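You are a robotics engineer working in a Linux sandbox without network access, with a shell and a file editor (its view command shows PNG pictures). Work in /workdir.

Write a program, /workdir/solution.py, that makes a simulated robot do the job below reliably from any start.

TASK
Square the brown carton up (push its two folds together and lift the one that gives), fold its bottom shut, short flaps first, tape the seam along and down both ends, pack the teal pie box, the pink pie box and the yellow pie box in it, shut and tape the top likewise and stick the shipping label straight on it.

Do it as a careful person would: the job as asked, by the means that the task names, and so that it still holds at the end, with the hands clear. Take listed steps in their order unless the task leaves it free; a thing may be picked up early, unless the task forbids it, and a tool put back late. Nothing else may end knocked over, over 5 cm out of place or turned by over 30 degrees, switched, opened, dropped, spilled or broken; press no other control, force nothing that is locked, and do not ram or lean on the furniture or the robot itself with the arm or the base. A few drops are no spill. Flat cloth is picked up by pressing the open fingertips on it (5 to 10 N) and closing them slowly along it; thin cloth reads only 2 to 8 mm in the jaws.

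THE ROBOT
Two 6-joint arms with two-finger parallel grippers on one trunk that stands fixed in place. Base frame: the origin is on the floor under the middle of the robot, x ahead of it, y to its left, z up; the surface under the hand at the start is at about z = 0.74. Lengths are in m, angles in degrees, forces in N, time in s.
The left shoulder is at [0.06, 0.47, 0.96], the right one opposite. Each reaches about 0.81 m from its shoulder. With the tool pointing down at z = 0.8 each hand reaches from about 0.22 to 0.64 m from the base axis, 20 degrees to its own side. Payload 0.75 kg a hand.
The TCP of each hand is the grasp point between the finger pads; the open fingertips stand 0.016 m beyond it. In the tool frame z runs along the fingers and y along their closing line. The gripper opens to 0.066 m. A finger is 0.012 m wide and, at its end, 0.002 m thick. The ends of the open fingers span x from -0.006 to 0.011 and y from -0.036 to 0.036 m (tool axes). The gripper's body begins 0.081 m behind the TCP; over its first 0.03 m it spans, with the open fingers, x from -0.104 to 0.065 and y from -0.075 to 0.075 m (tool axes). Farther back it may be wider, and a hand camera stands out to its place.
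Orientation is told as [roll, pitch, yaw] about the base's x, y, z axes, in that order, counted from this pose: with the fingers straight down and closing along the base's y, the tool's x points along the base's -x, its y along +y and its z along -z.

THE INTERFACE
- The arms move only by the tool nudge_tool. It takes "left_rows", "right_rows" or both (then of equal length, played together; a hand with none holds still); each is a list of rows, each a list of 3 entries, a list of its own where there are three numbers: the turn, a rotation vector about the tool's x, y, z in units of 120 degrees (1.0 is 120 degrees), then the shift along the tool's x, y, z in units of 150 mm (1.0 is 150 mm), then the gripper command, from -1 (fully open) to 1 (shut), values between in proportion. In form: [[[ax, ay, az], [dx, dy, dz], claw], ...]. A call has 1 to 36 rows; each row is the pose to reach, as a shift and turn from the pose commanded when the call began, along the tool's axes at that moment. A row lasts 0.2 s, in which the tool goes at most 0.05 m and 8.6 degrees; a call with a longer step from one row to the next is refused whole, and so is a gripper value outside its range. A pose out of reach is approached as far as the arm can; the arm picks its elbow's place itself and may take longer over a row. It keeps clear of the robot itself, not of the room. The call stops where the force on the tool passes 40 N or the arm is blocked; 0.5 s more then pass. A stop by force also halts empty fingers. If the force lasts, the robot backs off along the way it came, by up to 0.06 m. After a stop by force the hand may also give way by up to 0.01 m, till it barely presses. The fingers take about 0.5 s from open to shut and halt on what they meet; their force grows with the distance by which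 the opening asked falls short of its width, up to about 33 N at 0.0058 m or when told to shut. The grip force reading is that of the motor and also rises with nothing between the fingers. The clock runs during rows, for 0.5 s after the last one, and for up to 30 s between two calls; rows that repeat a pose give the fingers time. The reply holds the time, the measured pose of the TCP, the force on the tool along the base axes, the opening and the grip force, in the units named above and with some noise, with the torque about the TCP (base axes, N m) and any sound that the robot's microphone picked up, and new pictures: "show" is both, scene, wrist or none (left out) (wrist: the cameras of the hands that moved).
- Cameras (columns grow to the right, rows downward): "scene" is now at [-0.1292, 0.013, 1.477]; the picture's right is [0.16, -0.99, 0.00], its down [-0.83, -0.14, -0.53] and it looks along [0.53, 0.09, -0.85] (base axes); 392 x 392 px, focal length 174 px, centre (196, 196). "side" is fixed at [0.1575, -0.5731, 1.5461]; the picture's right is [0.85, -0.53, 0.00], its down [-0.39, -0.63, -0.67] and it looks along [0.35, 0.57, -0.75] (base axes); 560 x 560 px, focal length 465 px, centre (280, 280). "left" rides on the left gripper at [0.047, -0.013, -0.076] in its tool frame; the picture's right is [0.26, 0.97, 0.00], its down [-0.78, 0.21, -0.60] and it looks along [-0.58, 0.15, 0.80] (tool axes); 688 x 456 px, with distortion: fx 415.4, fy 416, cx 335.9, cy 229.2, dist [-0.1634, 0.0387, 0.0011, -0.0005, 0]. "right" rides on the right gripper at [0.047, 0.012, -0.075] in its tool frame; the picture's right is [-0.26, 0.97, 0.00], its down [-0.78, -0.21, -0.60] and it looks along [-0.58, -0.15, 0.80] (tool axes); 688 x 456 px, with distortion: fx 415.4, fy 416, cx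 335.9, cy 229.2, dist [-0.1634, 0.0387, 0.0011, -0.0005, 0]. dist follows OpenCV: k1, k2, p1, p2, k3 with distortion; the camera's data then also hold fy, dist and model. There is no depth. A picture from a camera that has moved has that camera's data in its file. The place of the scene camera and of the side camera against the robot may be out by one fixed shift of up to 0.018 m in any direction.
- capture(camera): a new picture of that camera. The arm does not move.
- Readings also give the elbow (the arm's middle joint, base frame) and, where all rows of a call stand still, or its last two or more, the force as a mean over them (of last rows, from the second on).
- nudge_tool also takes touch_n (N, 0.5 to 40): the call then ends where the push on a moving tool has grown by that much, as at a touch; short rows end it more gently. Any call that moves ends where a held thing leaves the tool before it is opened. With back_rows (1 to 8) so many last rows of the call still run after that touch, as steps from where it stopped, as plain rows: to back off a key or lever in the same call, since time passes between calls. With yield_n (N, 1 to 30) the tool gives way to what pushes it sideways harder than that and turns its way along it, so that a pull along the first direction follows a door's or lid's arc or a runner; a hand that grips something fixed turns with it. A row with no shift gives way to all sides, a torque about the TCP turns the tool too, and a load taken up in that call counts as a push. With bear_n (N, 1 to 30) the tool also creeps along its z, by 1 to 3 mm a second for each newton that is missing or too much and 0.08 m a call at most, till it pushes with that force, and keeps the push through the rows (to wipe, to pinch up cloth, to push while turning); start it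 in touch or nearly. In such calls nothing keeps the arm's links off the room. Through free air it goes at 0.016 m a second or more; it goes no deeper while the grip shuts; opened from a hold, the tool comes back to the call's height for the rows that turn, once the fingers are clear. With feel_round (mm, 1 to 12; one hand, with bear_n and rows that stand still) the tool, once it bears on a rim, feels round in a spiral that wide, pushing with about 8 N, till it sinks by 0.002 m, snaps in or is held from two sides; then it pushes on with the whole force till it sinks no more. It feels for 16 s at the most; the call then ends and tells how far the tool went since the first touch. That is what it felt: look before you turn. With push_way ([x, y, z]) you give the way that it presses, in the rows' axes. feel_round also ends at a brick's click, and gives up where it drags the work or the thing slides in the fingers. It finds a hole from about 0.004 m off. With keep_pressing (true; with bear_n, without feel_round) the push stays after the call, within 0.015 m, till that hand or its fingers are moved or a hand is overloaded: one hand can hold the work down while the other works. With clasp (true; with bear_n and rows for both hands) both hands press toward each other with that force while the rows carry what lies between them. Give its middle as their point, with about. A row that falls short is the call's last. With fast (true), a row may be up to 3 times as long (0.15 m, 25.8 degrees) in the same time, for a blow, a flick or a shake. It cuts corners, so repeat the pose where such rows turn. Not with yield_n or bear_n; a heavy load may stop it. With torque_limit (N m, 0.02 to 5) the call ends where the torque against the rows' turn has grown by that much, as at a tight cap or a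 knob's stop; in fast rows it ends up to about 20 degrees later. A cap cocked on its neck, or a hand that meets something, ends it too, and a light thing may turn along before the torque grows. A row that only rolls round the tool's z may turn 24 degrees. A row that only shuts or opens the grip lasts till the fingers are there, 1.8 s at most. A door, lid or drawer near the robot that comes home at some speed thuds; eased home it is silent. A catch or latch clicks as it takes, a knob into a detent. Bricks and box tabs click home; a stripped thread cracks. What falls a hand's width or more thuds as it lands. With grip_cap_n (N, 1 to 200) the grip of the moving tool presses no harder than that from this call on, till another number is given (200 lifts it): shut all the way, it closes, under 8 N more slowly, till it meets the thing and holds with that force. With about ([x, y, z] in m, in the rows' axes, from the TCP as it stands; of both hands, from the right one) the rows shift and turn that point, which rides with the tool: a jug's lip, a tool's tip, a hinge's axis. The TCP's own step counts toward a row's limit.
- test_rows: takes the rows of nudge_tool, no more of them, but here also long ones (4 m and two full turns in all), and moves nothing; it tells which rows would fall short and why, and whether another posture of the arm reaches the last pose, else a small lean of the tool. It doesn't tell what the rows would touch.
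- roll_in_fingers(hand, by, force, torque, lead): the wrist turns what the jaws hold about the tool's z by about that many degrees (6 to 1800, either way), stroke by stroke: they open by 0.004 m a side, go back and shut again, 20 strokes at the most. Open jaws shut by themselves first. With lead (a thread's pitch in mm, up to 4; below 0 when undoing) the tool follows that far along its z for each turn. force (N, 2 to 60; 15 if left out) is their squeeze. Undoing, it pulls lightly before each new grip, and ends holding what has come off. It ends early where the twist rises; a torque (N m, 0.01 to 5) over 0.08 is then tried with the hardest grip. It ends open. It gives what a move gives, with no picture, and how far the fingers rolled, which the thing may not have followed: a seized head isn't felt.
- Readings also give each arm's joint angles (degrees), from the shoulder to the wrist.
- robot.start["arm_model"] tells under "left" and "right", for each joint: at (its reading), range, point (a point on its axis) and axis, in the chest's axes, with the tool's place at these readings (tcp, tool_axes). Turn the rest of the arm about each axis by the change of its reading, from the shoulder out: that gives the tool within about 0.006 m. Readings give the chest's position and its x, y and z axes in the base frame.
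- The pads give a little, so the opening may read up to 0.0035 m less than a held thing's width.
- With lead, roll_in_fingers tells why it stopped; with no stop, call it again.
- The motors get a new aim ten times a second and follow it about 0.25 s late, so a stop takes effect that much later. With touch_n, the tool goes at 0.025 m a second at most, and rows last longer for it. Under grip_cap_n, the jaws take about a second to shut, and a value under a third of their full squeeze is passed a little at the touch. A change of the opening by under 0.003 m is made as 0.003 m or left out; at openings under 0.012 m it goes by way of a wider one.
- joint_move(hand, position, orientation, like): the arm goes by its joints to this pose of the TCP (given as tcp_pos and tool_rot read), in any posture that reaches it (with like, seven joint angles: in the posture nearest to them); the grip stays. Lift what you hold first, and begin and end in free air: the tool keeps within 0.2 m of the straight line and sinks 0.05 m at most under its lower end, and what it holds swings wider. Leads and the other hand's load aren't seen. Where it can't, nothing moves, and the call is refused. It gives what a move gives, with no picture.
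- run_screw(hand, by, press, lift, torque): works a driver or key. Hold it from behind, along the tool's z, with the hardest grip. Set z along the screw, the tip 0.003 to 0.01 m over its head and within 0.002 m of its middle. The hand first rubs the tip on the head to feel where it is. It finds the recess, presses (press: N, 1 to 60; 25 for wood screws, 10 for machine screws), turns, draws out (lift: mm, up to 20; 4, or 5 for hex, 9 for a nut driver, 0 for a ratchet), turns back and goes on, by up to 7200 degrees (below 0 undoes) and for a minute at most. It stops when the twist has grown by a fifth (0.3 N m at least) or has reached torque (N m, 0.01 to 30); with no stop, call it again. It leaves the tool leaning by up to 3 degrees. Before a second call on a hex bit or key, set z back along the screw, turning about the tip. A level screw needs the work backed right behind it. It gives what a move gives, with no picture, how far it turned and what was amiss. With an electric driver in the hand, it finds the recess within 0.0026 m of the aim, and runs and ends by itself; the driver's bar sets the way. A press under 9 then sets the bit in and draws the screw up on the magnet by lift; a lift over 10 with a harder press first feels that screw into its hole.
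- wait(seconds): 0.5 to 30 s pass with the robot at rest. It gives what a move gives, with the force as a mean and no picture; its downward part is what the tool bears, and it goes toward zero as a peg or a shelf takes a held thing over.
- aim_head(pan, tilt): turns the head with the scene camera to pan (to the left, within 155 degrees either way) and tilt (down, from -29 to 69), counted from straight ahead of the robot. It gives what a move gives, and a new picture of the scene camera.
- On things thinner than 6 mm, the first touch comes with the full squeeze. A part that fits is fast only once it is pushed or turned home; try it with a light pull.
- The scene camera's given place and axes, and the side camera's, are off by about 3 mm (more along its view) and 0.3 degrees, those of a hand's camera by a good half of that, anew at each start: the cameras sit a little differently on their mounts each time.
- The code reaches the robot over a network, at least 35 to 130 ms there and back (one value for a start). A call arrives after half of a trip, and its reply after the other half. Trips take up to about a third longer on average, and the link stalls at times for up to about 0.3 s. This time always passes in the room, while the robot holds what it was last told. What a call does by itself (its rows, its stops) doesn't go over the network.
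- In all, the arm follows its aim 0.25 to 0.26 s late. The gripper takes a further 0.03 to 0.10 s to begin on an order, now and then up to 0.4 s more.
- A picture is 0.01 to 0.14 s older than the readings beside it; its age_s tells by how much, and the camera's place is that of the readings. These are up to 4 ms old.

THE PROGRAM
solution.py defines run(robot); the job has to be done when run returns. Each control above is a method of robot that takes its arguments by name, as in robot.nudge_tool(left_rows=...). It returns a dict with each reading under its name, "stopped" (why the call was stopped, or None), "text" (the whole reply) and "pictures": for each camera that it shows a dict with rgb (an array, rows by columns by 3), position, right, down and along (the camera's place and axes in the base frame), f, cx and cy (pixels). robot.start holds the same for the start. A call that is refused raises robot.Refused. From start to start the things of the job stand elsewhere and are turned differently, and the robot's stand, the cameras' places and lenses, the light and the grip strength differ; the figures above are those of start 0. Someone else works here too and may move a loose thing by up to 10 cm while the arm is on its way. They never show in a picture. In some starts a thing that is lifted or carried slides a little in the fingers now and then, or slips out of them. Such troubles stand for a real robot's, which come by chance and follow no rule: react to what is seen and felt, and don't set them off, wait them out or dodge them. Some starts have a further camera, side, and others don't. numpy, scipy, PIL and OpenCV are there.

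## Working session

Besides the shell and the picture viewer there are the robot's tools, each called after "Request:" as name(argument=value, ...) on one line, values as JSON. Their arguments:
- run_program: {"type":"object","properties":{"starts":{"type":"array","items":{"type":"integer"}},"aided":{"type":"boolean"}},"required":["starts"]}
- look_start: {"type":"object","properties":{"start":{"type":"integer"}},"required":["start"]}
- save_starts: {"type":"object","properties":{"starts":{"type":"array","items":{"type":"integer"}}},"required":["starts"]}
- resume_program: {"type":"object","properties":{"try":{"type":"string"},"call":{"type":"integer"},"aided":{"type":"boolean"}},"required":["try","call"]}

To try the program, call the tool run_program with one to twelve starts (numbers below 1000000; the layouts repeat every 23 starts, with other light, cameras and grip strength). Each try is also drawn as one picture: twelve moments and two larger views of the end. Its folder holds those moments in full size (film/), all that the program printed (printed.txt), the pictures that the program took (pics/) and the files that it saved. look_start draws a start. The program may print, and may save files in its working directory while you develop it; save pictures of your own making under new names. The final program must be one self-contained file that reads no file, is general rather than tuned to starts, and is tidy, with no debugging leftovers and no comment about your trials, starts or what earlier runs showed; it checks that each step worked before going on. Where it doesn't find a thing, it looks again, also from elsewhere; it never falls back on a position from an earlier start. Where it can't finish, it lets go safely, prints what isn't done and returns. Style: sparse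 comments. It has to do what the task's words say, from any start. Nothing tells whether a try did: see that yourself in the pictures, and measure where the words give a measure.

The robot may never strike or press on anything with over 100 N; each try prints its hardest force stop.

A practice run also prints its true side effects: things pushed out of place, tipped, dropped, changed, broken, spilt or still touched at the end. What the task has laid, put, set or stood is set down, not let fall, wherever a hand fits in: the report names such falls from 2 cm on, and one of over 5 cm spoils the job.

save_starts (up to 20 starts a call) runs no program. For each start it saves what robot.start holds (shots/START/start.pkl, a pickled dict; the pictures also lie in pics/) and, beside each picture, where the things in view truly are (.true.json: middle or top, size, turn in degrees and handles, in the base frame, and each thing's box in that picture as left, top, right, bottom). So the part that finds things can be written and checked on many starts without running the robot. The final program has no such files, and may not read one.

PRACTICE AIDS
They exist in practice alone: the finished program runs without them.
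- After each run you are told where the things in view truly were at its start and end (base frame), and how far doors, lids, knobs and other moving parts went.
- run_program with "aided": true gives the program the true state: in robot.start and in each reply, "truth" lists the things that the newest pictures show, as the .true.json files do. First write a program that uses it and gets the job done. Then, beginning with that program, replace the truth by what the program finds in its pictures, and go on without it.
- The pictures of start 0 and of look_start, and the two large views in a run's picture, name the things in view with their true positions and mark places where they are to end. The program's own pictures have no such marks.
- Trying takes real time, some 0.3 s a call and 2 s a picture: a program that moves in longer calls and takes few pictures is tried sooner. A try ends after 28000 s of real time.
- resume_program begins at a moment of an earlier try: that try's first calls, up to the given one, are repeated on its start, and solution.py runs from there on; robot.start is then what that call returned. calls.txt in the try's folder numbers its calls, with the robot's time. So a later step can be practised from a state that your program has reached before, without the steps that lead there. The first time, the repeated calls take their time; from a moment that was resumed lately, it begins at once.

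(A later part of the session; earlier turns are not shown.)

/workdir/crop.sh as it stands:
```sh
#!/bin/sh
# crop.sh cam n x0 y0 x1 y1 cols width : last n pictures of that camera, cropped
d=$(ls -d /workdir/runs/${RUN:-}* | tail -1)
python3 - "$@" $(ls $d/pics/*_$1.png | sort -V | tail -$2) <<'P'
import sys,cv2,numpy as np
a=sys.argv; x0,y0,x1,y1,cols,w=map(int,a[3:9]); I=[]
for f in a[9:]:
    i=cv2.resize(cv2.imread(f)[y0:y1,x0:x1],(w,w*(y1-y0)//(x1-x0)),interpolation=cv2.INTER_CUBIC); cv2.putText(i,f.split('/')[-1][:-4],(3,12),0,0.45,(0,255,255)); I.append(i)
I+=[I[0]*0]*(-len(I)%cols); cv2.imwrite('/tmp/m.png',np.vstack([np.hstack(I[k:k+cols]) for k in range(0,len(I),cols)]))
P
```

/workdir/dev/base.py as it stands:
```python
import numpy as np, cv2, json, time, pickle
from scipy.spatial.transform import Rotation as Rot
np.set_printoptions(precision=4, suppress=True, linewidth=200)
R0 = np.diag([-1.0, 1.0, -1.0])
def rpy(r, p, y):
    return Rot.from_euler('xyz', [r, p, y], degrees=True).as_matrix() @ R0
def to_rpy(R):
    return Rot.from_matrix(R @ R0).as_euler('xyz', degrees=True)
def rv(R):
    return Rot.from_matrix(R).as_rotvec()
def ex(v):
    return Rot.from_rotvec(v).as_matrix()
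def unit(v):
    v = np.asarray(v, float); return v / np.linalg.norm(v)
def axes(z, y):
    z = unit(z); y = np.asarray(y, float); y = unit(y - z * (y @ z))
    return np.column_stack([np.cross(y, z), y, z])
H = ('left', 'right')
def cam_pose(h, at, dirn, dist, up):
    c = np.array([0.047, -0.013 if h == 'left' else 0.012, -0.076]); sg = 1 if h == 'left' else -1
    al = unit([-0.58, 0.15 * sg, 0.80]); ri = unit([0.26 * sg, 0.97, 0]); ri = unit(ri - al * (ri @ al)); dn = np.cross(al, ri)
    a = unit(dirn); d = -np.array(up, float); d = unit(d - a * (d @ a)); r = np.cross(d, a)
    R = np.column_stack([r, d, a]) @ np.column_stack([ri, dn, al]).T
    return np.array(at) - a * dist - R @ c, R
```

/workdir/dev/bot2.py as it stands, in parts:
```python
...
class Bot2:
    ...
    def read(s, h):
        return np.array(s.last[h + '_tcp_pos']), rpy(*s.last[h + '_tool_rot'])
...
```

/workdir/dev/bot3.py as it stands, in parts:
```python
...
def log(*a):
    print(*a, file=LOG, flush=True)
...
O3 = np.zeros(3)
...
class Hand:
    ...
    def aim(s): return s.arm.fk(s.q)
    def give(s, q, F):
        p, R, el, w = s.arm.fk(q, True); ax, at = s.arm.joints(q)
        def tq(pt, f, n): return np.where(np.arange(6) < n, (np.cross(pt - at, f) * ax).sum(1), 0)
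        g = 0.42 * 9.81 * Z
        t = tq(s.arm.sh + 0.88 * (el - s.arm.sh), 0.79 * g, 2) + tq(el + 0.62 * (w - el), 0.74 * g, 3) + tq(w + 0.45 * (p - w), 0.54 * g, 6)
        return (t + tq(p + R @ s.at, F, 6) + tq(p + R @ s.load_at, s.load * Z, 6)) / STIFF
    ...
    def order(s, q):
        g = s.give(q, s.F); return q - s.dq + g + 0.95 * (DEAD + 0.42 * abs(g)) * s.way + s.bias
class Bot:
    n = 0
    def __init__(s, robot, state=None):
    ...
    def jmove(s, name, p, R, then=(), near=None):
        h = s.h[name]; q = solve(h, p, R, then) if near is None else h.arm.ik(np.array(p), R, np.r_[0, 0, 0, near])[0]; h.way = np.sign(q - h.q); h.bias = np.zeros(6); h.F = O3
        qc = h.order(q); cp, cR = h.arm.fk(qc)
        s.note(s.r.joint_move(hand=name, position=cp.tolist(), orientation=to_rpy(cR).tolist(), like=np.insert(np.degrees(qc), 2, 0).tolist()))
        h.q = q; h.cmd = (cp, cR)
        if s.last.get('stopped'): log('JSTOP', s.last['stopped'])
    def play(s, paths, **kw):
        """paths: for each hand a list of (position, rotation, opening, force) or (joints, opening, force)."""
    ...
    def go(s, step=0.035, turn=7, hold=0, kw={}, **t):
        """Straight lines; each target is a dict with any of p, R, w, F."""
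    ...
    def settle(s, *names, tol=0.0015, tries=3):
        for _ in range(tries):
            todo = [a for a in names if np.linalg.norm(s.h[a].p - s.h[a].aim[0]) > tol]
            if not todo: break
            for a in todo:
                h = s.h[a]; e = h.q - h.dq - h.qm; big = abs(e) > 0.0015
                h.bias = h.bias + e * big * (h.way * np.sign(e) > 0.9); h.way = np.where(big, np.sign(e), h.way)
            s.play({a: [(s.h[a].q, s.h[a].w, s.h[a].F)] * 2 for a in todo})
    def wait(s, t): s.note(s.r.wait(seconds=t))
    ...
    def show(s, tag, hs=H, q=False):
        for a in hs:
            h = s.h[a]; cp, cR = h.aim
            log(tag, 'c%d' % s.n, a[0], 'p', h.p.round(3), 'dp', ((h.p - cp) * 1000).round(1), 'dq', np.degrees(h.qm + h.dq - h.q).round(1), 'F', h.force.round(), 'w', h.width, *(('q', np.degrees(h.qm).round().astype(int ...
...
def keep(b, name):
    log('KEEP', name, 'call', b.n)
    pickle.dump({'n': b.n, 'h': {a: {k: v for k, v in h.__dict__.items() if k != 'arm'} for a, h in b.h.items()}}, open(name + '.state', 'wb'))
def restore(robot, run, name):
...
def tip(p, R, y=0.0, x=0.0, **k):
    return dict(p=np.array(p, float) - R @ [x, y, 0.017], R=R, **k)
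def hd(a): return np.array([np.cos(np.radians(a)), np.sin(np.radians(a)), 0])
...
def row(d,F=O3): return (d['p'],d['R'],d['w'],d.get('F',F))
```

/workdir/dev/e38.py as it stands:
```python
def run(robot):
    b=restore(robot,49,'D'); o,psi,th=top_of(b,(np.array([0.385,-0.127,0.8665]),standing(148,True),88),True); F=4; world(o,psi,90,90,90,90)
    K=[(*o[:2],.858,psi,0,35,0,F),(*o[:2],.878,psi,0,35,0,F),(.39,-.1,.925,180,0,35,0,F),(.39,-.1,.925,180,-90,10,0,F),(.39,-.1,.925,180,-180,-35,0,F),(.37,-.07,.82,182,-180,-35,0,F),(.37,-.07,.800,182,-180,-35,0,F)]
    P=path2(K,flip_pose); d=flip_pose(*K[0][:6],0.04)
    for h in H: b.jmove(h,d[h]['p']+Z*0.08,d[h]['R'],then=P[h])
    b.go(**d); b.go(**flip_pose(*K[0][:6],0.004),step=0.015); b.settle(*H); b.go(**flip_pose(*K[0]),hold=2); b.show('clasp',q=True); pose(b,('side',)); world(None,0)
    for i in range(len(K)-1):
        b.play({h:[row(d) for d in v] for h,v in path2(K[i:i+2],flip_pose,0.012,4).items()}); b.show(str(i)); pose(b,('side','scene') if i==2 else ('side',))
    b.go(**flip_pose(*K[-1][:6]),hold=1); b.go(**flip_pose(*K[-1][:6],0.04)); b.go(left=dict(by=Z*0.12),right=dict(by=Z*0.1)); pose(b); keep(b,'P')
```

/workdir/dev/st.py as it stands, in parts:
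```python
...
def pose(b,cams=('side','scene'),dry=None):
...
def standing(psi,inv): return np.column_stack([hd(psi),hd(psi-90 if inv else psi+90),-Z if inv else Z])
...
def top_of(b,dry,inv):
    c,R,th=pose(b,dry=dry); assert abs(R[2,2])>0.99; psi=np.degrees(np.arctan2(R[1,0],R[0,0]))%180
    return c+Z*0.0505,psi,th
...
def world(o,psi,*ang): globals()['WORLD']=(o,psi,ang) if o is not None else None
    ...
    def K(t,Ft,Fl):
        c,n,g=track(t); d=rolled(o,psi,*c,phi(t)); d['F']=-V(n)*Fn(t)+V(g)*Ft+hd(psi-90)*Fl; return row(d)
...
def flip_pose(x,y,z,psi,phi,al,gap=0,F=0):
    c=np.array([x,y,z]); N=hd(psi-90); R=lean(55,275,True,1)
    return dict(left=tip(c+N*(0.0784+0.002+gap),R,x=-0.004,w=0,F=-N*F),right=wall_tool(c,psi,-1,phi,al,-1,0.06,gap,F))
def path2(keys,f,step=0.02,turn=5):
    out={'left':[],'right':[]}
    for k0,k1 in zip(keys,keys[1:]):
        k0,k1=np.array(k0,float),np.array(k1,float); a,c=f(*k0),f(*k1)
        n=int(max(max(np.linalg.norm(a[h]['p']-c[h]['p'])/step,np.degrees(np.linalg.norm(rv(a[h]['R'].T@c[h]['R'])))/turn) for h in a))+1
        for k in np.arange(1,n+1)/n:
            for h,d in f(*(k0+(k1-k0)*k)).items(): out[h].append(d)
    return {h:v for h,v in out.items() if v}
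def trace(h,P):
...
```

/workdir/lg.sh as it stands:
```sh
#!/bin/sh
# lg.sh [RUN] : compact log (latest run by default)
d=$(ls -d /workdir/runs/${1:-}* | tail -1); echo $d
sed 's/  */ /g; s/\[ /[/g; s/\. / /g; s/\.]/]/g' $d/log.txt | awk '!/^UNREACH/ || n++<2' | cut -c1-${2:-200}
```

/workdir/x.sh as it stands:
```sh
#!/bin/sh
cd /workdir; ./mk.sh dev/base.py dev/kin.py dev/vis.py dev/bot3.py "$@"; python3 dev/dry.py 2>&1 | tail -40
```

Request:
resume_program(try="049_start22", call=267, aided=true)

```text
start 22: the program ran to its end; ended at 346 s after 28 calls; force stops 4, the hardest at 60 N; side effects: none; picture: runs/050_start22/film.png
truly, at the start (base frame, m): brown carton middle [0.465, -0.065, 0.742], turned -90.0 degrees; pie box middle [0.43, 0.125, 0.762], turned 0.0 degrees; brown carton inside top [0.42, -0.065, 0.818], turned -90.0 degrees; pie box middle [0.43, 0.205, 0.762], turned 0.0 degrees; pie box middle [0.43, 0.285, 0.762], turned 0.0 degrees; shipping label middle [0.62, 0.16, 0.815], turned -90.0 degrees; order tray middle [0.43, 0.205, 0.745], turned -90.0 degrees; brown carton left bottom flap middle [0.38, -0.035, 0.748], turned to 0.0 degrees (shut 90.0, open 0.0); brown carton front bottom flap middle [0.376, -0.065, 0.742], turned to 0.0 degrees (shut 90.0, open 0.0); brown carton back bottom flap middle [0.376, -0.215, 0.751], turned to 0.0 degrees (shut 90.0, open 0.0); brown carton left wall middle [0.465, -0.035, 0.748], turned to 2.0 degrees (shut 90.0, open 0.0); brown carton right bottom flap middle [0.38, -0.245, 0.744], turned to -0.0 degrees (shut 90.0, open 0.0); brown carton back wall middle [0.465, -0.215, 0.751], turned to 178.0 degrees (shut 90.0, open 0.0); brown carton right wall middle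 [0.465, -0.245, 0.744], turned to 2.0 degrees (shut 90.0, open 0.0); label feeder middle [0.646, 0.16, 0.777], turned -90.0 degrees; brown carton left top flap middle [0.55, -0.035, 0.748], turned to 0.0 degrees (shut 90.0, open 0.0)
truly, at the end (base frame, m): brown carton middle [0.469, -0.172, 0.866], turned 12.0 degrees; pie box middle [0.43, 0.125, 0.762], turned 0.0 degrees; brown carton inside top [0.454, -0.097, 0.911], turned 12.0 degrees; pie box middle [0.43, 0.205, 0.762], turned 0.0 degrees; pie box middle [0.43, 0.285, 0.762], turned 0.0 degrees; shipping label middle [0.62, 0.16, 0.815], turned -90.0 degrees; brown carton left bottom flap middle [0.39, -0.111, 0.913], turned to 89.9 degrees (shut 90.0, open 0.0); brown carton back wall middle [0.445, -0.02, 0.866], turned to 92.6 degrees (shut 90.0, open 0.0); brown carton back bottom flap middle [0.453, -0.058, 0.917], turned to 90.2 degrees (shut 90.0, open 0.0); brown carton front bottom flap middle [0.462, -0.135, 0.917], turned to 90.2 degrees (shut 90.0, open 0.0); brown carton left wall middle [0.352, -0.117, 0.866], turned to 87.4 degrees (shut 90.0, open 0.0); brown carton right bottom flap middle [0.524, -0.081, 0.913], turned to 89.9 degrees (shut 90.0, open 0.0); brown carton back top flap middle [0.445, -0.02, 0.778], turned to -0.8 degrees (shut 90.0, open 0.0); brown carton left top flap middle [0.353, -0.117, 0.782], turned to 0.0 degrees (shut 90.0, open 0.0); brown carton right wall middle [0.562, -0.075, 0.866], turned to 87.4 degrees (shut 90.0, open 0.0); brown carton front top flap middle [0.469, -0.171, 0.778], turned to 1.9 degrees (shut 90.0, open 0.0)
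truly, parts that move: brown carton left bottom flap turns from 90 (shut) to 0 (open) degrees: 0 at the start, 0 to 90 on the way, 89.9 at the end; brown carton front bottom flap turns from 90 (shut) to 0 (open) degrees: 0 at the start, 0 to 90.3 on the way, 90.2 at the end; brown carton back bottom flap turns from 90 (shut) to 0 (open) degrees: 0 at the start, 0 to 90.3 on the way, 90.2 at the end; brown carton left wall turns from 90 (shut) to 0 (open) degrees: 2 at the start, 2 to 87.4 on the way, 87.4 at the end; brown carton right bottom flap turns from 90 (shut) to 0 (open) degrees: -0 at the start, -0 to 90 on the way, 89.9 at the end; brown carton back wall turns from 90 (shut) to 0 (open) degrees: 178 at the start, 92.6 to 178 on the way, 92.6 at the end; brown carton right wall turns from 90 (shut) to 0 (open) degrees: 2 at the start, 2 to 87.4 on the way, 87.4 at the end; brown carton left top flap turns from 90 (shut) to 0 (open) degrees: 0 at the start, 0 to 0 on the way, 0 at the end
```

```bash
cd /workdir; ./lg.sh "" 150; ./crop.sh side 8 80 130 380 430 4 360
```

```text
/workdir/runs/050_start22
 pose [0.3854 -0.127 0.8663] a [-0.85 0.53 0 ] c [0 0 -1] th 87.0 res 0.0013 bbf=90 fbf=90 lbf=90 rbf=90
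clasp c276 l p [0.426 -0.044 0.865] dp [-0.8 -1 0.9] dq [0.1 -0 -0.2 -0.4 0.1 0.6] F [2 10 -0] w 0.0 q [45 42 81 75 31 -99]
clasp c276 r p [0.334 -0.209 0.859] dp [-0.4 -1 -3.4] dq [0.2 0.4 -0 0.5 -0.5 -0.2] F [-9 -11 2] w 0.0597 q [33 8 148 144 33 21]
 pose [0.3862 -0.1286 0.8669] a [-0.84 0.54 0 ] c [0 0.01 -1 ] th 87.0 res 0.002 bbf=90 fbf=90 lbf=90 rbf=90
0 c278 l p [0.423 -0.043 0.883] dp [-3.5 -0.1 -1.9] dq [0.2 0 0.1 -0.8 0.5 0.7] F [4 7 -7] w 0.0
0 c278 r p [0.332 -0.208 0.877] dp [-2.8 -0.2 -5.8] dq [0.4 0.7 0.3 0.9 0 -0.8] F [-5 -9 -8] w 0.0597
 pose [0.3846 -0.1286 0.8807] a [-0.84 0.53 0.12] c [-0.08 0.1 -0.99] th 87.0 res 0.0019 bbf=90 fbf=90 lbf=90 rbf=90
1 c280 l p [0.371 -0.015 0.933] dp [-17.1 -11.7 1.2] dq [2 -0 -0.1 0.1 0.3 -0.2] F [8 -8 -3] w 0.0
1 c280 r p [0.387 -0.191 0.931] dp [-3.1 5.2 0.7] dq [0.7 0.1 -0 0.5 0.1 0.1] F [-6 -2 0] w 0.0597
 pose [0.3945 -0.1059 0.8663] a [-1 0 -0] c [0 -0 -1] th 87.0 res 0.0016 bbf=90 fbf=90 lbf=90 rbf=90
2 c282 l p [0.375 -0.012 0.934] dp [-13.2 -8.3 2.5] dq [1.5 -0.4 0.2 0.4 0 -0.4] F [7 -4 -2] w 0.0
2 c282 r p [0.389 -0.185 0.952] dp [-3.9 11.7 26.8] dq [1.9 -2.3 -0.7 1.3 2 5.4] F [-16 -4 33] w 0.0554
 pose [0.4259 -0.0959 0.8662] a [-0.99 -0.12 -0 ] c [0 0 -1] th 87.0 res 0.0019 bbf=90 fbf=90 ftf=-3 lbf=90 rbf=90
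3 c285 l p [0.371 -0.015 0.934] dp [-18 -11.5 2.8] dq [2.1 -0.4 0.2 0.3 0.1 -0.3] F [5 -5 -3] w 0.0
3 c285 r p [0.381 -0.18 0.936] dp [-8.7 14.6 4.5] dq [2 0 -0 1.9 0.5 0.2] F [8 2 -3] w 0.0597
 pose [0.4569 -0.0946 0.8663] a [-0.98 -0.2 -0 ] c [0 -0 -1] th 87.0 res 0.0017 bbf=90 fbf=90 lbf=90 rbf=90
STOP stopped in row 7 (right hand): the force on the tool passed its limit at 41 N (the readings are from after the stop); the commanded pose is now t
4 c287 l p [0.37 0.007 0.877] dp [0 0 0] dq [0 0 0 0 0 0] F [-1 1 -5] w 0.0
4 c287 r p [0.386 -0.151 0.931] dp [0 0 0] dq [0 0 0 0 0 0] F [0 2 1] w 0.06
 pose [0.4567 -0.0934 0.8663] a [-0.98 -0.2 -0 ] c [-0 0 -1] th 87.0 res 0.0015 bbf=90 fbf=90 lbf=90 rbf=90
STOP stopped in row 3 (right hand): the force on the tool passed its limit at 47 N (the readings are from after the stop); the commanded pose is now t
5 c289 l p [0.364 0.01 0.859] dp [0 0 0] dq [0 0 0 0 0 0] F [-0 1 -5] w 0.0
5 c289 r p [0.384 -0.136 0.93 ] dp [0 0 0] dq [0 0 0 0 0 0] F [1 2 0] w 0.06
 pose [0.4568 -0.0937 0.8663] a [-0.98 -0.2 0 ] c [0 -0 -1] th 87.0 res 0.0016 bbf=90 fbf=90 lbf=90 rbf=90
STOP stopped in row 4 (right hand): the force on the tool passed its limit at 47 N (the readings are from after the stop); the commanded pose is now t
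STOP stopped in row 4 (right hand): the force on the tool passed its limit at 60 N (the readings are from after the stop); the commanded pose is now t
 pose [0.4572 -0.0961 0.8663] a [-0.98 -0.2 -0 ] c [0 0 -1] th 87.0 res 0.0019 bbf=90 fbf=90 lbf=90 rbf=90
KEEP P call 295
```

View /tmp/m.png

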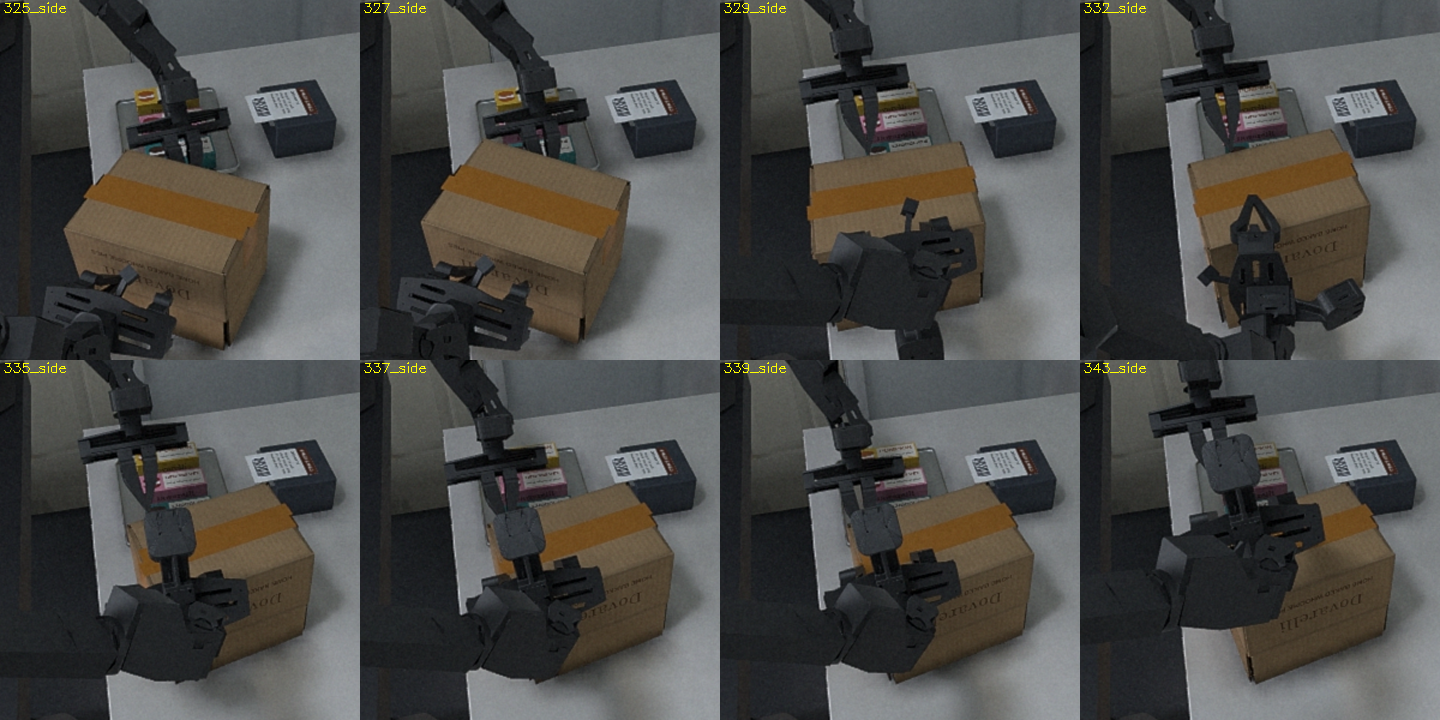

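```bash
cd /workdir; python3 - <<'E'
s=open('dev/e38.py').read()
s=s.replace("F=4;","F=8;").replace("b.show(str(i)); pose(b,('side','scene') if i==2 else ('side',))","b.show(str(i)); c=pose(b,('side','scene') if i==2 else ('side',),dry=(np.array(K[i+1][:3]),))[0]\n        assert np.linalg.norm(c-K[i+1][:3])<0.03")
s=s.replace("(*o[:2],.878,psi,0,35,0,F)","(*o[:2],.885,psi,0,35,0,F)")
open('dev/e38.py','w').write(s)
E
./x.sh dev/st.py dev/e38.py
```

```text
(no output)
```

Request:
resume_program(try="049_start22", call=267, aided=true)

```text
start 22: the program crashed; ended at 327 s after 13 calls; force stops 0; side effects: none; picture: runs/051_start22/film.png
truly, at the start (base frame, m): brown carton middle [0.465, -0.065, 0.742], turned -90.0 degrees; pie box middle [0.43, 0.125, 0.762], turned 0.0 degrees; brown carton inside top [0.42, -0.065, 0.818], turned -90.0 degrees; pie box middle [0.43, 0.205, 0.762], turned 0.0 degrees; pie box middle [0.43, 0.285, 0.762], turned 0.0 degrees; shipping label middle [0.62, 0.16, 0.815], turned -90.0 degrees; order tray middle [0.43, 0.205, 0.745], turned -90.0 degrees; brown carton left bottom flap middle [0.38, -0.035, 0.748], turned to 0.0 degrees (shut 90.0, open 0.0); brown carton front bottom flap middle [0.376, -0.065, 0.742], turned to 0.0 degrees (shut 90.0, open 0.0); brown carton back bottom flap middle [0.376, -0.215, 0.751], turned to 0.0 degrees (shut 90.0, open 0.0); brown carton left wall middle [0.465, -0.035, 0.748], turned to 2.0 degrees (shut 90.0, open 0.0); brown carton right bottom flap middle [0.38, -0.245, 0.744], turned to -0.0 degrees (shut 90.0, open 0.0); brown carton back wall middle [0.465, -0.215, 0.751], turned to 178.0 degrees (shut 90.0, open 0.0); brown carton right wall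 middle [0.465, -0.245, 0.744], turned to 2.0 degrees (shut 90.0, open 0.0); label feeder middle [0.646, 0.16, 0.777], turned -90.0 degrees; brown carton left top flap middle [0.55, -0.035, 0.748], turned to 0.0 degrees (shut 90.0, open 0.0)
truly, at the end (base frame, m): brown carton middle [0.389, -0.19, 0.866], turned 5.0 degrees; pie box middle [0.43, 0.125, 0.762], turned 0.0 degrees; brown carton inside top [0.382, -0.114, 0.911], turned 5.0 degrees; pie box middle [0.43, 0.205, 0.762], turned 0.0 degrees; pie box middle [0.43, 0.285, 0.762], turned 0.0 degrees; shipping label middle [0.62, 0.16, 0.815], turned -90.0 degrees; brown carton front bottom flap middle [0.386, -0.152, 0.917], turned to 90.2 degrees (shut 90.0, open 0.0); brown carton back bottom flap middle [0.385, -0.075, 0.917], turned to 90.3 degrees (shut 90.0, open 0.0); brown carton back wall middle [0.381, -0.037, 0.866], turned to 92.6 degrees (shut 90.0, open 0.0); brown carton left bottom flap middle [0.317, -0.121, 0.913], turned to 90.0 degrees (shut 90.0, open 0.0); brown carton right bottom flap middle [0.454, -0.105, 0.913], turned to 90.0 degrees (shut 90.0, open 0.0); brown carton left wall middle [0.279, -0.123, 0.866], turned to 87.4 degrees (shut 90.0, open 0.0); brown carton right wall middle [0.492, -0.103, 0.866], turned to 87.4 degrees (shut 90.0, open 0.0); brown carton front top flap middle [0.389, -0.19, 0.778], turned to 0.1 degrees (shut 90.0, open 0.0); brown carton back top flap middle [0.381, -0.037, 0.778], turned to 0.9 degrees (shut 90.0, open 0.0); brown carton left top flap middle [0.279, -0.123, 0.782], turned to -0.0 degrees (shut 90.0, open 0.0)
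truly, parts that move: brown carton left bottom flap turns from 90 (shut) to 0 (open) degrees: 0 at the start, 0 to 90 on the way, 90 at the end; brown carton front bottom flap turns from 90 (shut) to 0 (open) degrees: 0 at the start, 0 to 90.3 on the way, 90.2 at the end; brown carton back bottom flap turns from 90 (shut) to 0 (open) degrees: 0 at the start, 0 to 90.3 on the way, 90.3 at the end; brown carton left wall turns from 90 (shut) to 0 (open) degrees: 2 at the start, 2 to 87.4 on the way, 87.4 at the end; brown carton right bottom flap turns from 90 (shut) to 0 (open) degrees: -0 at the start, -0 to 90 on the way, 90 at the end; brown carton back wall turns from 90 (shut) to 0 (open) degrees: 178 at the start, 92.6 to 178 on the way, 92.6 at the end; brown carton right wall turns from 90 (shut) to 0 (open) degrees: 2 at the start, 2 to 87.4 on the way, 87.4 at the end; brown carton left top flap turns from 90 (shut) to 0 (open) degrees: 0 at the start, 0 to 0 on the way, -0 at the end
Traceback (most recent call last):
  File "solution.py", line 485, in run
    assert np.linalg.norm(c-K[i+1][:3])<0.03
           ^^^^^^^^^^^^^^^^^^^^^^^^^^^^^^^^^
AssertionError
```

```bash
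cd /workdir; ./lg.sh "" 150; ./crop.sh side 8 80 130 380 430 4 300
```

```text
/workdir/runs/051_start22
 pose [0.3854 -0.127 0.8663] a [-0.85 0.53 0 ] c [0 0 -1] th 87.0 res 0.0013 bbf=90 fbf=90 lbf=90 rbf=90
clasp c275 l p [0.426 -0.046 0.865] dp [-0.6 -2.9 0.5] dq [0.2 0.3 -0.6 -0.1 0 0.7] F [3 18 2] w 0.0 q [45 42 81 75 31 -99]
clasp c275 r p [0.331 -0.208 0.859] dp [-3.4 -0.3 -3.8] dq [0.4 0.3 0.3 0.4 -0.3 -0.3] F [-12 -17 4] w 0.0597 q [33 7 148 144 33 21]
 pose [0.3866 -0.13 0.8663] a [-0.85 0.53 0 ] c [-0 -0 -1] th 87.0 res 0.0013 bbf=90 fbf=90 lbf=90 rbf=90
0 c277 l p [0.422 -0.044 0.888] dp [-4.9 -1 -3.1] dq [0.1 0.4 -0.3 -0.6 1.4 0.4] F [8 13 -6] w 0.0
0 c277 r p [0.33 -0.209 0.882] dp [-4 -0.8 -7.9] dq [0.5 0.7 0.2 -0.3 -0.8 -0.3] F [-9 -16 -8] w 0.0597
 pose [0.3823 -0.1285 0.888 ] a [-0.85 0.53 0 ] c [0.01 0.02 -1 ] th 87.0 res 0.0023 bbf=90 fbf=90 lbf=90 rbf=90
1 c279 l p [0.362 -0.023 0.935] dp [-26.5 -20 3.5] dq [3.3 -0 -0.2 1.1 -0.1 0.1] F [7 -6 -3] w 0.0
1 c279 r p [0.383 -0.188 0.931] dp [-7.3 8 1.5] dq [1.2 0.1 -0.3 -0 0.9 -0.6] F [-6 -1 0] w 0.0597
 pose [0.3859 -0.1127 0.8664] a [-1 -0.09 0 ] c [-0 0 -1] th 87.0 res 0.0022 bbf=90 fbf=90 lbf=90 rbf=90
```

```bash
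cd /workdir
python3 - <<'E'
s=open('dev/bot3.py').read()
s=s.replace("""        g = s.give(q, s.F); return""","""        g = s.give(q, s.F)
        if s.firm and abs(g[0]) > 0.002: s.way[0] = np.sign(g[0])
        return""").replace("    at = O3\n","    at = O3\n    firm = False\n",1)
open('dev/bot3.py','w').write(s)
E
cat > dev/e38.py <<'E'
def run(robot):
    b=restore(robot,49,'D'); o,psi,th=top_of(b,(np.array([0.385,-0.127,0.8665]),standing(148,True),88),True); F=7; world(o,psi,90,90,90,90); b.L.firm=b.R.firm=True
    x,y=0.375,-0.075
    K=[(*o[:2],.853,psi,0,30,0,F),(*(o[:2]+[x,y])/2,.853,165,0,22,0,F),(x,y,.853,182,0,15,0,F),(x,y,.93,182,0,0,0,F),(x,y,.93,182,-90,0,0,F),(x,y,.93,182,-180,0,0,F),(x,y,.83,182,-180,-22,0,F),(x,y,.803,182,-180,-25,0,F)]
    P=path2(K,flip_pose); d=flip_pose(*K[0][:6],0.04)
    for h in H: b.jmove(h,d[h]['p']+Z*0.08,d[h]['R'],then=P[h])
    b.go(**d); b.go(**flip_pose(*K[0][:6],0.004),step=0.015); b.settle(*H); b.go(**flip_pose(*K[0]),hold=2); b.show('clasp',q=True); world(None,0)
    for i in range(len(K)-1):
        b.play({h:[row(d) for d in v] for h,v in path2(K[i:i+2],flip_pose,0.01,4).items()}); b.show(str(i)); c=pose(b,('side','scene') if i==3 else ('side',),dry=(np.array(K[i+1][:3]),))[0]
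        assert np.linalg.norm(c-K[i+1][:3])<0.04
    b.go(**flip_pose(*K[-1][:6]),hold=1); b.go(**flip_pose(*K[-1][:6],0.04)); b.go(left=dict(by=Z*0.12),right=dict(by=Z*0.1)); pose(b); b.L.firm=b.R.firm=False; keep(b,'P')
E
./x.sh dev/st.py dev/e38.py
```

```text
(no output)
```

Request:
resume_program(try="049_start22", call=267, aided=true)

```text
start 22: the program crashed; ended at 327 s after 12 calls; force stops 0; side effects: order carton is still touched; order carton back is still touched; picture: runs/052_start22/film.png
truly, at the start (base frame, m): brown carton middle [0.465, -0.065, 0.742], turned -90.0 degrees; pie box middle [0.43, 0.125, 0.762], turned 0.0 degrees; brown carton inside top [0.42, -0.065, 0.818], turned -90.0 degrees; pie box middle [0.43, 0.205, 0.762], turned 0.0 degrees; pie box middle [0.43, 0.285, 0.762], turned 0.0 degrees; shipping label middle [0.62, 0.16, 0.815], turned -90.0 degrees; order tray middle [0.43, 0.205, 0.745], turned -90.0 degrees; brown carton left bottom flap middle [0.38, -0.035, 0.748], turned to 0.0 degrees (shut 90.0, open 0.0); brown carton front bottom flap middle [0.376, -0.065, 0.742], turned to 0.0 degrees (shut 90.0, open 0.0); brown carton back bottom flap middle [0.376, -0.215, 0.751], turned to 0.0 degrees (shut 90.0, open 0.0); brown carton left wall middle [0.465, -0.035, 0.748], turned to 2.0 degrees (shut 90.0, open 0.0); brown carton right bottom flap middle [0.38, -0.245, 0.744], turned to -0.0 degrees (shut 90.0, open 0.0); brown carton back wall middle [0.465, -0.215, 0.751], turned to 178.0 degrees (shut 90.0, open 0.0); brown carton right wall middle [0.465, -0.245, 0.744], turned to 2.0 degrees (shut 90.0, open 0.0); label feeder middle [0.646, 0.16, 0.777], turned -90.0 degrees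; brown carton left top flap middle [0.55, -0.035, 0.748], turned to 0.0 degrees (shut 90.0, open 0.0)
truly, at the end (base frame, m): brown carton middle [0.418, -0.147, 0.869], turned 3.0 degrees; pie box middle [0.43, 0.125, 0.762], turned 0.0 degrees; brown carton inside top [0.414, -0.07, 0.912], turned 3.0 degrees; pie box middle [0.43, 0.205, 0.762], turned 0.0 degrees; pie box middle [0.43, 0.285, 0.762], turned 0.0 degrees; shipping label middle [0.62, 0.16, 0.815], turned -90.0 degrees; brown carton back wall middle [0.417, 0.007, 0.866], turned to 92.6 degrees (shut 90.0, open 0.0); brown carton front top flap middle [0.418, -0.149, 0.78], turned to -0.0 degrees (shut 90.0, open 0.0); brown carton back bottom flap middle [0.419, -0.031, 0.918], turned to 90.3 degrees (shut 90.0, open 0.0); brown carton front bottom flap middle [0.416, -0.108, 0.919], turned to 90.2 degrees (shut 90.0, open 0.0); brown carton left wall middle [0.311, -0.076, 0.868], turned to 87.4 degrees (shut 90.0, open 0.0); brown carton left bottom flap middle [0.349, -0.075, 0.915], turned to 90.0 degrees (shut 90.0, open 0.0); brown carton left top flap middle [0.311, -0.077, 0.783], turned to 0.0 degrees (shut 90.0, open 0.0); brown carton right bottom flap middle [0.486, -0.064, 0.915], turned to 90.0 degrees (shut 90.0, open 0.0); brown carton right wall middle [0.524, -0.065, 0.868], turned to 87.4 degrees (shut 90.0, open 0.0); brown carton right top flap middle [0.524, -0.066, 0.783], turned to -0.0 degrees (shut 90.0, open 0.0)
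truly, parts that move: brown carton left bottom flap turns from 90 (shut) to 0 (open) degrees: 0 at the start, 0 to 90 on the way, 90 at the end; brown carton front bottom flap turns from 90 (shut) to 0 (open) degrees: 0 at the start, 0 to 90.3 on the way, 90.2 at the end; brown carton back bottom flap turns from 90 (shut) to 0 (open) degrees: 0 at the start, 0 to 90.3 on the way, 90.3 at the end; brown carton left wall turns from 90 (shut) to 0 (open) degrees: 2 at the start, 2 to 87.4 on the way, 87.4 at the end; brown carton right bottom flap turns from 90 (shut) to 0 (open) degrees: -0 at the start, -0 to 90 on the way, 90 at the end; brown carton back wall turns from 90 (shut) to 0 (open) degrees: 178 at the start, 92.6 to 178 on the way, 92.6 at the end; brown carton right wall turns from 90 (shut) to 0 (open) degrees: 2 at the start, 2 to 87.4 on the way, 87.4 at the end; brown carton left top flap turns from 90 (shut) to 0 (open) degrees: 0 at the start, 0 to 0 on the way, 0 at the end
Traceback (most recent call last):
  File "solution.py", line 489, in run
    assert np.linalg.norm(c-K[i+1][:3])<0.04
           ^^^^^^^^^^^^^^^^^^^^^^^^^^^^^^^^^
AssertionError
```

```bash
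cd /workdir; ./lg.sh "" 125; ./crop.sh side 8 80 130 380 430 4 300
```

```text
/workdir/runs/052_start22
 pose [0.3854 -0.127 0.8663] a [-0.85 0.53 0 ] c [0 0 -1] th 87.0 res 0.0013 bbf=90 fbf=90 lbf=90 rbf=90
clasp c275 l p [0.424 -0.046 0.861] dp [-2.4 -3.3 1.7] dq [0.3 0.1 -0.5 -0.5 0.2 1 ] F [1 17 1] w 0.0 q [46 43 81 76 31 -100]
clasp c275 r p [0.33 -0.21 0.85] dp [-4.1 -1.2 -5.8] dq [0.2 0.4 0.2 -0.5 -0.8 0.1] F [-13 -15 1] w 0.0597 q [32 12 150 148 4
0 c276 l p [0.398 -0.008 0.858] dp [-1.7 -0.6 -1.8] dq [0.2 0.1 0 -0.2 -0.1 0.4] F [12 6 -5] w 0.0
0 c276 r p [0.347 -0.192 0.849] dp [-8 2.1 -5.3] dq [0.8 0.2 0.5 -0.6 -0.7 -0.1] F [-9 -14 5] w 0.0597
 pose [0.3963 -0.1045 0.8663] a [-0.97 0.25 -0 ] c [0 -0 -1] th 87.0 res 0.0015 bbf=90 fbf=90 lbf=90 rbf=90
1 c278 l p [0.368 0.022 0.856] dp [-3 0.7 -3.7] dq [0.1 0.2 0.4 0.6 0.3 -0.4] F [7 7 -6] w 0.0
1 c278 r p [0.372 -0.169 0.847] dp [-6.5 2.1 -4.5] dq [0.7 -0.1 0.3 -1 -1 0.3] F [-4 -16 4] w 0.0597
 pose [0.4175 -0.0703 0.8679] a [-1 -0.05 0 ] c [0 -0.02 -1 ] th 87.0 res 0.0019 bbf=90 fbf=90 lbf=90 rbf=90
```

```bash
cd /workdir; cat > dev/e39.py <<'E'
def run(robot):
    b=restore(robot,49,'D'); o,psi,th=top_of(b,(np.array([0.385,-0.127,0.8665]),standing(148,True),88),True); F=7; b.L.firm=b.R.firm=True
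    a=hd(psi); n=hd(psi-90); c=np.r_[o[:2],.853]; k=lambda d,ps=0: (*(c+d),psi+ps,0,30,0,F)
    K=[k(O3),k(O3),k(-a*0.02),k(O3),k(n*0.03),k(n*0.03+Z*0.03),k(n*0.03+Z*0.03),k(n*0.03+Z*0.03,8),k(n*0.03+Z*0.03,16),k(n*0.03+Z*0.03,24)]
    P=path2(K,flip_pose); d=flip_pose(*K[0][:6],0.04)
    for h in H: b.jmove(h,d[h]['p']+Z*0.08,d[h]['R'],then=P[h])
    b.go(**d); b.go(**flip_pose(*K[0][:6],0.004),step=0.015); b.settle(*H); b.go(**flip_pose(*K[0]),hold=2)
    for i in range(len(K)-1):
        if K[i]==K[i+1]: b.wait(4)
        else: b.play({h:[row(d) for d in v] for h,v in path2(K[i:i+2],flip_pose,0.005,2).items()})
        p,R,_=pose(b,('side',),dry=(c,np.eye(3),0)); a=hd(K[i+1][3]); B=np.array([a,np.cross(a,Z),Z])
        log(i,'C',(B@(p-K[i+1][:3])*1e3).round(1),'L',(B@(b.L.p-b.L.aim[0])*1e3).round(1),'R',(B@(b.R.p-b.R.aim[0])*1e3).round(1),'FL',(B@b.L.force).round(),'FR',(B@b.R.force).round())
E
./x.sh dev/st.py dev/e39.py
```

```text
(no output)
```

Request:
resume_program(try="049_start22", call=267, aided=true)

```text
start 22: the program ran to its end; ended at 347 s after 28 calls; force stops 0; side effects: order carton is still touched; order carton back is still touched; picture: runs/053_start22/film.png
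truly, at the start (base frame, m): brown carton middle [0.465, -0.065, 0.742], turned -90.0 degrees; pie box middle [0.43, 0.125, 0.762], turned 0.0 degrees; brown carton inside top [0.42, -0.065, 0.818], turned -90.0 degrees; pie box middle [0.43, 0.205, 0.762], turned 0.0 degrees; pie box middle [0.43, 0.285, 0.762], turned 0.0 degrees; shipping label middle [0.62, 0.16, 0.815], turned -90.0 degrees; order tray middle [0.43, 0.205, 0.745], turned -90.0 degrees; brown carton left bottom flap middle [0.38, -0.035, 0.748], turned to 0.0 degrees (shut 90.0, open 0.0); brown carton front bottom flap middle [0.376, -0.065, 0.742], turned to 0.0 degrees (shut 90.0, open 0.0); brown carton back bottom flap middle [0.376, -0.215, 0.751], turned to 0.0 degrees (shut 90.0, open 0.0); brown carton left wall middle [0.465, -0.035, 0.748], turned to 2.0 degrees (shut 90.0, open 0.0); brown carton right bottom flap middle [0.38, -0.245, 0.744], turned to -0.0 degrees (shut 90.0, open 0.0); brown carton back wall middle [0.465, -0.215, 0.751], turned to 178.0 degrees (shut 90.0, open 0.0); brown carton right wall middle [0.465, -0.245, 0.744], turned to 2.0 degrees (shut 90.0, open 0.0); label feeder middle [0.646, 0.16, 0.777], turned -90.0 degrees; brown carton left top flap middle [0.55, -0.035, 0.748], turned to 0.0 degrees (shut 90.0, open 0.0)
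truly, at the end (base frame, m): brown carton middle [0.384, -0.173, 0.867], turned -7.0 degrees; pie box middle [0.43, 0.125, 0.762], turned 0.0 degrees; brown carton inside top [0.394, -0.097, 0.912], turned -7.0 degrees; pie box middle [0.43, 0.205, 0.762], turned 0.0 degrees; pie box middle [0.43, 0.285, 0.762], turned 0.0 degrees; shipping label middle [0.62, 0.16, 0.815], turned -90.0 degrees; brown carton back wall middle [0.41, -0.022, 0.866], turned to 92.6 degrees (shut 90.0, open 0.0); brown carton back bottom flap middle [0.406, -0.059, 0.917], turned to 90.2 degrees (shut 90.0, open 0.0); brown carton front bottom flap middle [0.389, -0.135, 0.918], turned to 90.2 degrees (shut 90.0, open 0.0); brown carton front top flap middle [0.384, -0.174, 0.779], turned to 0.1 degrees (shut 90.0, open 0.0); brown carton right bottom flap middle [0.466, -0.105, 0.914], turned to 89.9 degrees (shut 90.0, open 0.0); brown carton left bottom flap middle [0.329, -0.09, 0.914], turned to 89.9 degrees (shut 90.0, open 0.0); brown carton right wall middle [0.503, -0.111, 0.867], turned to 87.4 degrees (shut 90.0, open 0.0); brown carton left wall middle [0.291, -0.084, 0.867], turned to 87.4 degrees (shut 90.0, open 0.0); brown carton right top flap middle [0.503, -0.112, 0.782], turned to -0.0 degrees (shut 90.0, open 0.0); brown carton left top flap middle [0.291, -0.084, 0.782], turned to 0.0 degrees (shut 90.0, open 0.0)
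truly, parts that move: brown carton left bottom flap turns from 90 (shut) to 0 (open) degrees: 0 at the start, 0 to 90 on the way, 89.9 at the end; brown carton front bottom flap turns from 90 (shut) to 0 (open) degrees: 0 at the start, 0 to 90.3 on the way, 90.2 at the end; brown carton back bottom flap turns from 90 (shut) to 0 (open) degrees: 0 at the start, 0 to 90.3 on the way, 90.2 at the end; brown carton left wall turns from 90 (shut) to 0 (open) degrees: 2 at the start, 2 to 87.4 on the way, 87.4 at the end; brown carton right bottom flap turns from 90 (shut) to 0 (open) degrees: -0 at the start, -0 to 90 on the way, 89.9 at the end; brown carton back wall turns from 90 (shut) to 0 (open) degrees: 178 at the start, 92.6 to 178 on the way, 92.6 at the end; brown carton right wall turns from 90 (shut) to 0 (open) degrees: 2 at the start, 2 to 87.4 on the way, 87.4 at the end; brown carton left top flap turns from 90 (shut) to 0 (open) degrees: 0 at the start, 0 to 0 on the way, 0 at the end
```

```bash
cd /workdir; ./lg.sh "" 110 | sed 's/ th 8.*//'; ./crop.sh side 8 110 150 360 400 4 360
```

```text
/workdir/runs/053_start22
 pose [0.3854 -0.127 0.8663] a [-0.85 0.53 0 ] c [0 0 -1]
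 pose [0.3837 -0.129 0.8663] a [-0.85 0.53 0 ] c [-0 -0 -1]
0 C [0.3 -2.6 13.3] L [2.9 -3.6 -1.2] R [2.1 -2.6 -5.3] FL [5 14 -0] FR [1 -19 4]
 pose [0.399 -0.1395 0.8663] a [-0.85 0.52 0 ] c [-0 -0 -1]
1 C [1.8 -3.4 13.3] L [5.6 -4.2 -1.3] R [5 -3.5 -5.7] FL [11 17 2] FR [4 -20 4]
 pose [0.3859 -0.1302 0.8664] a [-0.85 0.52 -0 ] c [0 0 -1]
2 C [-2.2 -2.5 13.4] L [1 -3.5 -1.2] R [2.9 -2.7 -4.2] FL [-13 10 -6] FR [-3 -7 -7]
 pose [0.3984 -0.1047 0.8664] a [-0.85 0.53 0 ] c [0 0 -1]
3 C [0.8 -4.3 13.4] L [4.2 -5.1 -1.5] R [0.9 -4.2 -5.6] FL [-12 13 -5] FR [1 -22 3]
 pose [0.4014 -0.1058 0.8903] a [-0.82 0.5 0.29] c [-0.24 0.16 -0.96]
4 C [-2.3 -3.6 7.3] L [5.6 -4.4 -4.4] R [1.9 -3.2 -7 ] FL [-0 14 -6] FR [-1 -15 -8]
 pose [0.4015 -0.1058 0.8903] a [-0.82 0.5 0.29] c [-0.24 0.16 -0.96]
5 C [-2.4 -3.5 7.3] L [5.7 -4.5 -4.4] R [2 -3.1 -7 ] FL [0 13 -6] FR [1 -16 -8]
 pose [0.409 -0.1037 0.8925] a [-0.88 0.39 0.28] c [-0.27 0.09 -0.96]
6 C [-7.9 1.2 9.5] L [0.8 -0.4 -5 ] R [6.8 0.8 -2.3] FL [-13 9 -5] FR [5 -16 4]
 pose [0.3883 -0.0958 0.8663] a [-0.96 0.27 0 ] c [-0 -0 -1]
7 C [14.1 2 -16.7] L [-1.4 1 -2.6] R [7.2 1.9 -3 ] FL [-12 9 -4] FR [6 -15 2]
 pose [0.3971 -0.0976 0.8669] a [-0.99 0.13 0 ] c [-0 -0.01 -1 ]
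8 C [4.7 3.4 -16.1] L [-1 2.3 -3.3] R [6.6 3.1 -2 ] FL [-10 8 -4] FR [6 -16 2]
```

```bash
cd /workdir
cat >> dev/st.py <<'E'
def vee(x,y,z,az,phi,al,gap=0,F=0,fl=1,fr=1):
    """Both open grippers round opposite upright edges; az is the line from the right hand to the left one."""
    c=np.array([x,y,z]); A=ex(hd(az)*np.radians(phi)); al=np.radians(al); out={}
    for h,sg,f in (('left',1,fl),('right',-1,fr)):
        N=sg*hd(az); R=axes(-N*np.cos(al)-A@Z*np.sin(al),f*A@hd(az+90)); x_=(-0.004 if R[:,0]@N>0 else 0.006)*min(1,abs(al)/0.15)
        out[h]=tip(c+N*(0.105+gap),R,x=x_,w=0.066,F=-N*F)
    return out
E
cat > /tmp/t.py <<'E'
def run(robot):
    b=restore(robot,49,'D')
    for dr in (1,-1):
      for fr in (1,-1):
        K=[(.385,-.127,.855,120,0,25),(.385,-.127,.875,120,0,25),(.385,-.1,.935,100,0,10),(.385,-.1,.935,100,dr*180,-10),(.385,-.1,.805,100,dr*180,-28)]
        P=path2(K,lambda *k: vee(*k,fr=fr,fl=fr))
        for h in H: m,Q=trace(b.h[h],P[h]); print(h,dr,fr,round(m,2),Q.min(0).round()[1:],Q.max(0).round()[1:],P[h][0]['R'][2,0].round(1))
E
./x.sh dev/st.py /tmp/t.py
```

```text
left 1 1 -0.15 [  25.  110.  -53.  -64. -183.] [ 38. 118.   5. -27.  28.] 0.9
right 1 1 0.47 [  28.   85.   58.   66. -140.] [ 43. 115.  90.  92.  40.] -0.9
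left 1 -1 -0.18 [  25.  111.  127.   27. -184.] [ 38. 118. 185.  64.  28.] -0.9
right 1 -1 0.23 [  28.   85. -122.  -92. -140.] [ 43. 115. -90. -66.  40.] 0.9
left -1 1 -0.18 [  25.  110.  127.   27. -152.] [ 38. 118. 185.  64.  28.] 0.9
right -1 1 0.23 [  28.   85. -122.  -92. -146.] [ 43. 115. -90. -66.  48.] -0.9
left -1 -1 0.39 [  25.  111.  -53.  -64. -153.] [ 38. 118.   5. -27.  28.] -0.9
right -1 -1 0.47 [  28.   85.   58.   66. -146.] [ 43. 115.  90.  92.  48.] 0.9
```

```bash
cd /workdir; cat > /tmp/t.py <<'E'
def run(robot):
    b=restore(robot,49,'D')
    for dr in (1,-1):
      for az in (90,105,120,130):
        K=[(.385,-.127,.855,120,0,25),(.385,-.127,.875,120,0,25),(.385,-.11,.935,az,0,10),(.385,-.11,.935,az,dr*180,-10),(.385,-.11,.805,az,dr*180,-25)]
        P=path2(K,lambda *k: vee(*k,fr=-1,fl=1))
        for h in H: m,Q=trace(b.h[h],P[h]); print(h,dr,az,round(m,2),Q.min(0).round()[3:],Q.max(0).round()[3:],end='  ')
        print()
E
./x.sh dev/st.py /tmp/t.py
```

```text
left 1 90 -0.15 [ -72.  -67. -183.] [  5. -27.  41.]  right 1 90 0.27 [-122.  -90. -146.] [-82. -63.  34.]  
left 1 105 -0.15 [ -40.  -62. -183.] [  5. -27.  22.]  right 1 105 0.16 [-122.  -96. -137.] [-95. -72.  43.]  
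left 1 120 -0.15 [  -5.  -60. -183.] [  9. -27.  -1.]  right 1 120 -0.04 [-122. -107. -133.] [-103.  -85.   51.]  
left 1 130 -0.0 [-175.   27.  -16.] [-148.   61.  166.]  right 1 130 -0.19 [-125. -116. -133.] [-104.  -89.   58.]  
left -1 90 -0.18 [ 108.   27. -142.] [185.  67.  40.]  right -1 90 0.33 [  58.   63. -156.] [98. 90. 48.]  
left -1 105 -0.18 [ 140.   27. -161.] [185.  62.  22.]  right -1 105 0.47 [  58.   72. -145.] [85. 96. 48.]  
left -1 120 -0.07 [ -5. -60.  -1.] [  8. -27. 179.]  right -1 120 0.33 [  58.   85. -137.] [ 77. 107.  51.]  
left -1 130 -0.03 [  5. -61. -17.] [ 32. -27. 177.]  right -1 130 0.17 [  55.   89. -132.] [ 76. 116.  58.]  
```

```bash
cd /workdir; cat > dev/e40.py <<'E'
def run(robot):
    b=restore(robot,49,'D'); o,psi,th=top_of(b,(np.array([0.385,-0.127,0.8665]),standing(148,True),88),True); F=5; world(o,psi,90,90,90,90); b.L.firm=b.R.firm=True
    x,y,az=0.385,-0.11,100; V=lambda *k: vee(*k,fl=-1,fr=-1)
    K=[(*o[:2],.828,psi-28,0,33,0,F),(*o[:2],.85,psi-28,0,30,0,F),(x,y,.93,az,0,10,0,F),(x,y,.93,az,-90,0,0,F),(x,y,.93,az,-180,-10,0,F),(x,y,.85,az,-180,-35,0,F),(x,y,.83,az,-180,-35,0,F)]
    P=path2(K,V); d=V(*K[0][:6],0.055)
    for h in H: b.jmove(h,d[h]['p']+Z*0.08,d[h]['R'],then=P[h])
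    b.go(**d); b.go(**V(*K[0][:6],0.004),step=0.015); b.settle(*H); b.go(**V(*K[0]),hold=2); b.show('clasp',q=True); world(None,0)
    for i in range(len(K)-1):
        b.play({h:[row(d) for d in v] for h,v in path2(K[i:i+2],V,0.01,4).items()}); b.show(str(i)); c=pose(b,('side','scene') if i==2 else ('side',),dry=(np.array(K[i+1][:3]),))[0]
        assert np.linalg.norm(c-K[i+1][:3])<0.055
    b.go(**V(*K[-1][:6]),hold=1); b.go(**V(*K[-1][:6],0.05)); b.go(left=dict(by=Z*0.12),right=dict(by=Z*0.1)); pose(b); b.L.firm=b.R.firm=False; keep(b,'P')
E
./x.sh dev/st.py dev/e40.py
```

```text
run c269 b.go(**d); b.go(**V(*K[0][:6], | rgun -17
run c270 b.go(**d); b.go(**V(*K[0][:6], | rgun -17
run c271 b.go(**d); b.go(**V(*K[0][:6], | rgun -0
```

```bash
cd /workdir; sed -i 's/d=V(\*K\[0\]\[:6\],0.055)/d=V(*K[0][:6],0.014)/; s/d\[h\]\[.p.\]+Z\*0.08/d[h]["p"]+Z*0.13/' dev/e40.py; ./x.sh dev/st.py dev/e40.py
```

```text
JUMP 0 5 [array([ 63.,  17., 112.,  20.,  -9., -19.]), array([ 9., 33., 84., 53., 91., 59.])]
run c269 b.go(**d); b.go(**V(*K[0][:6], | lsing 114 rgun -6
run c270 b.go(**d); b.go(**V(*K[0][:6], | rgun -0
run c271 b.go(**d); b.go(**V(*K[0][:6], | rgun -0
```

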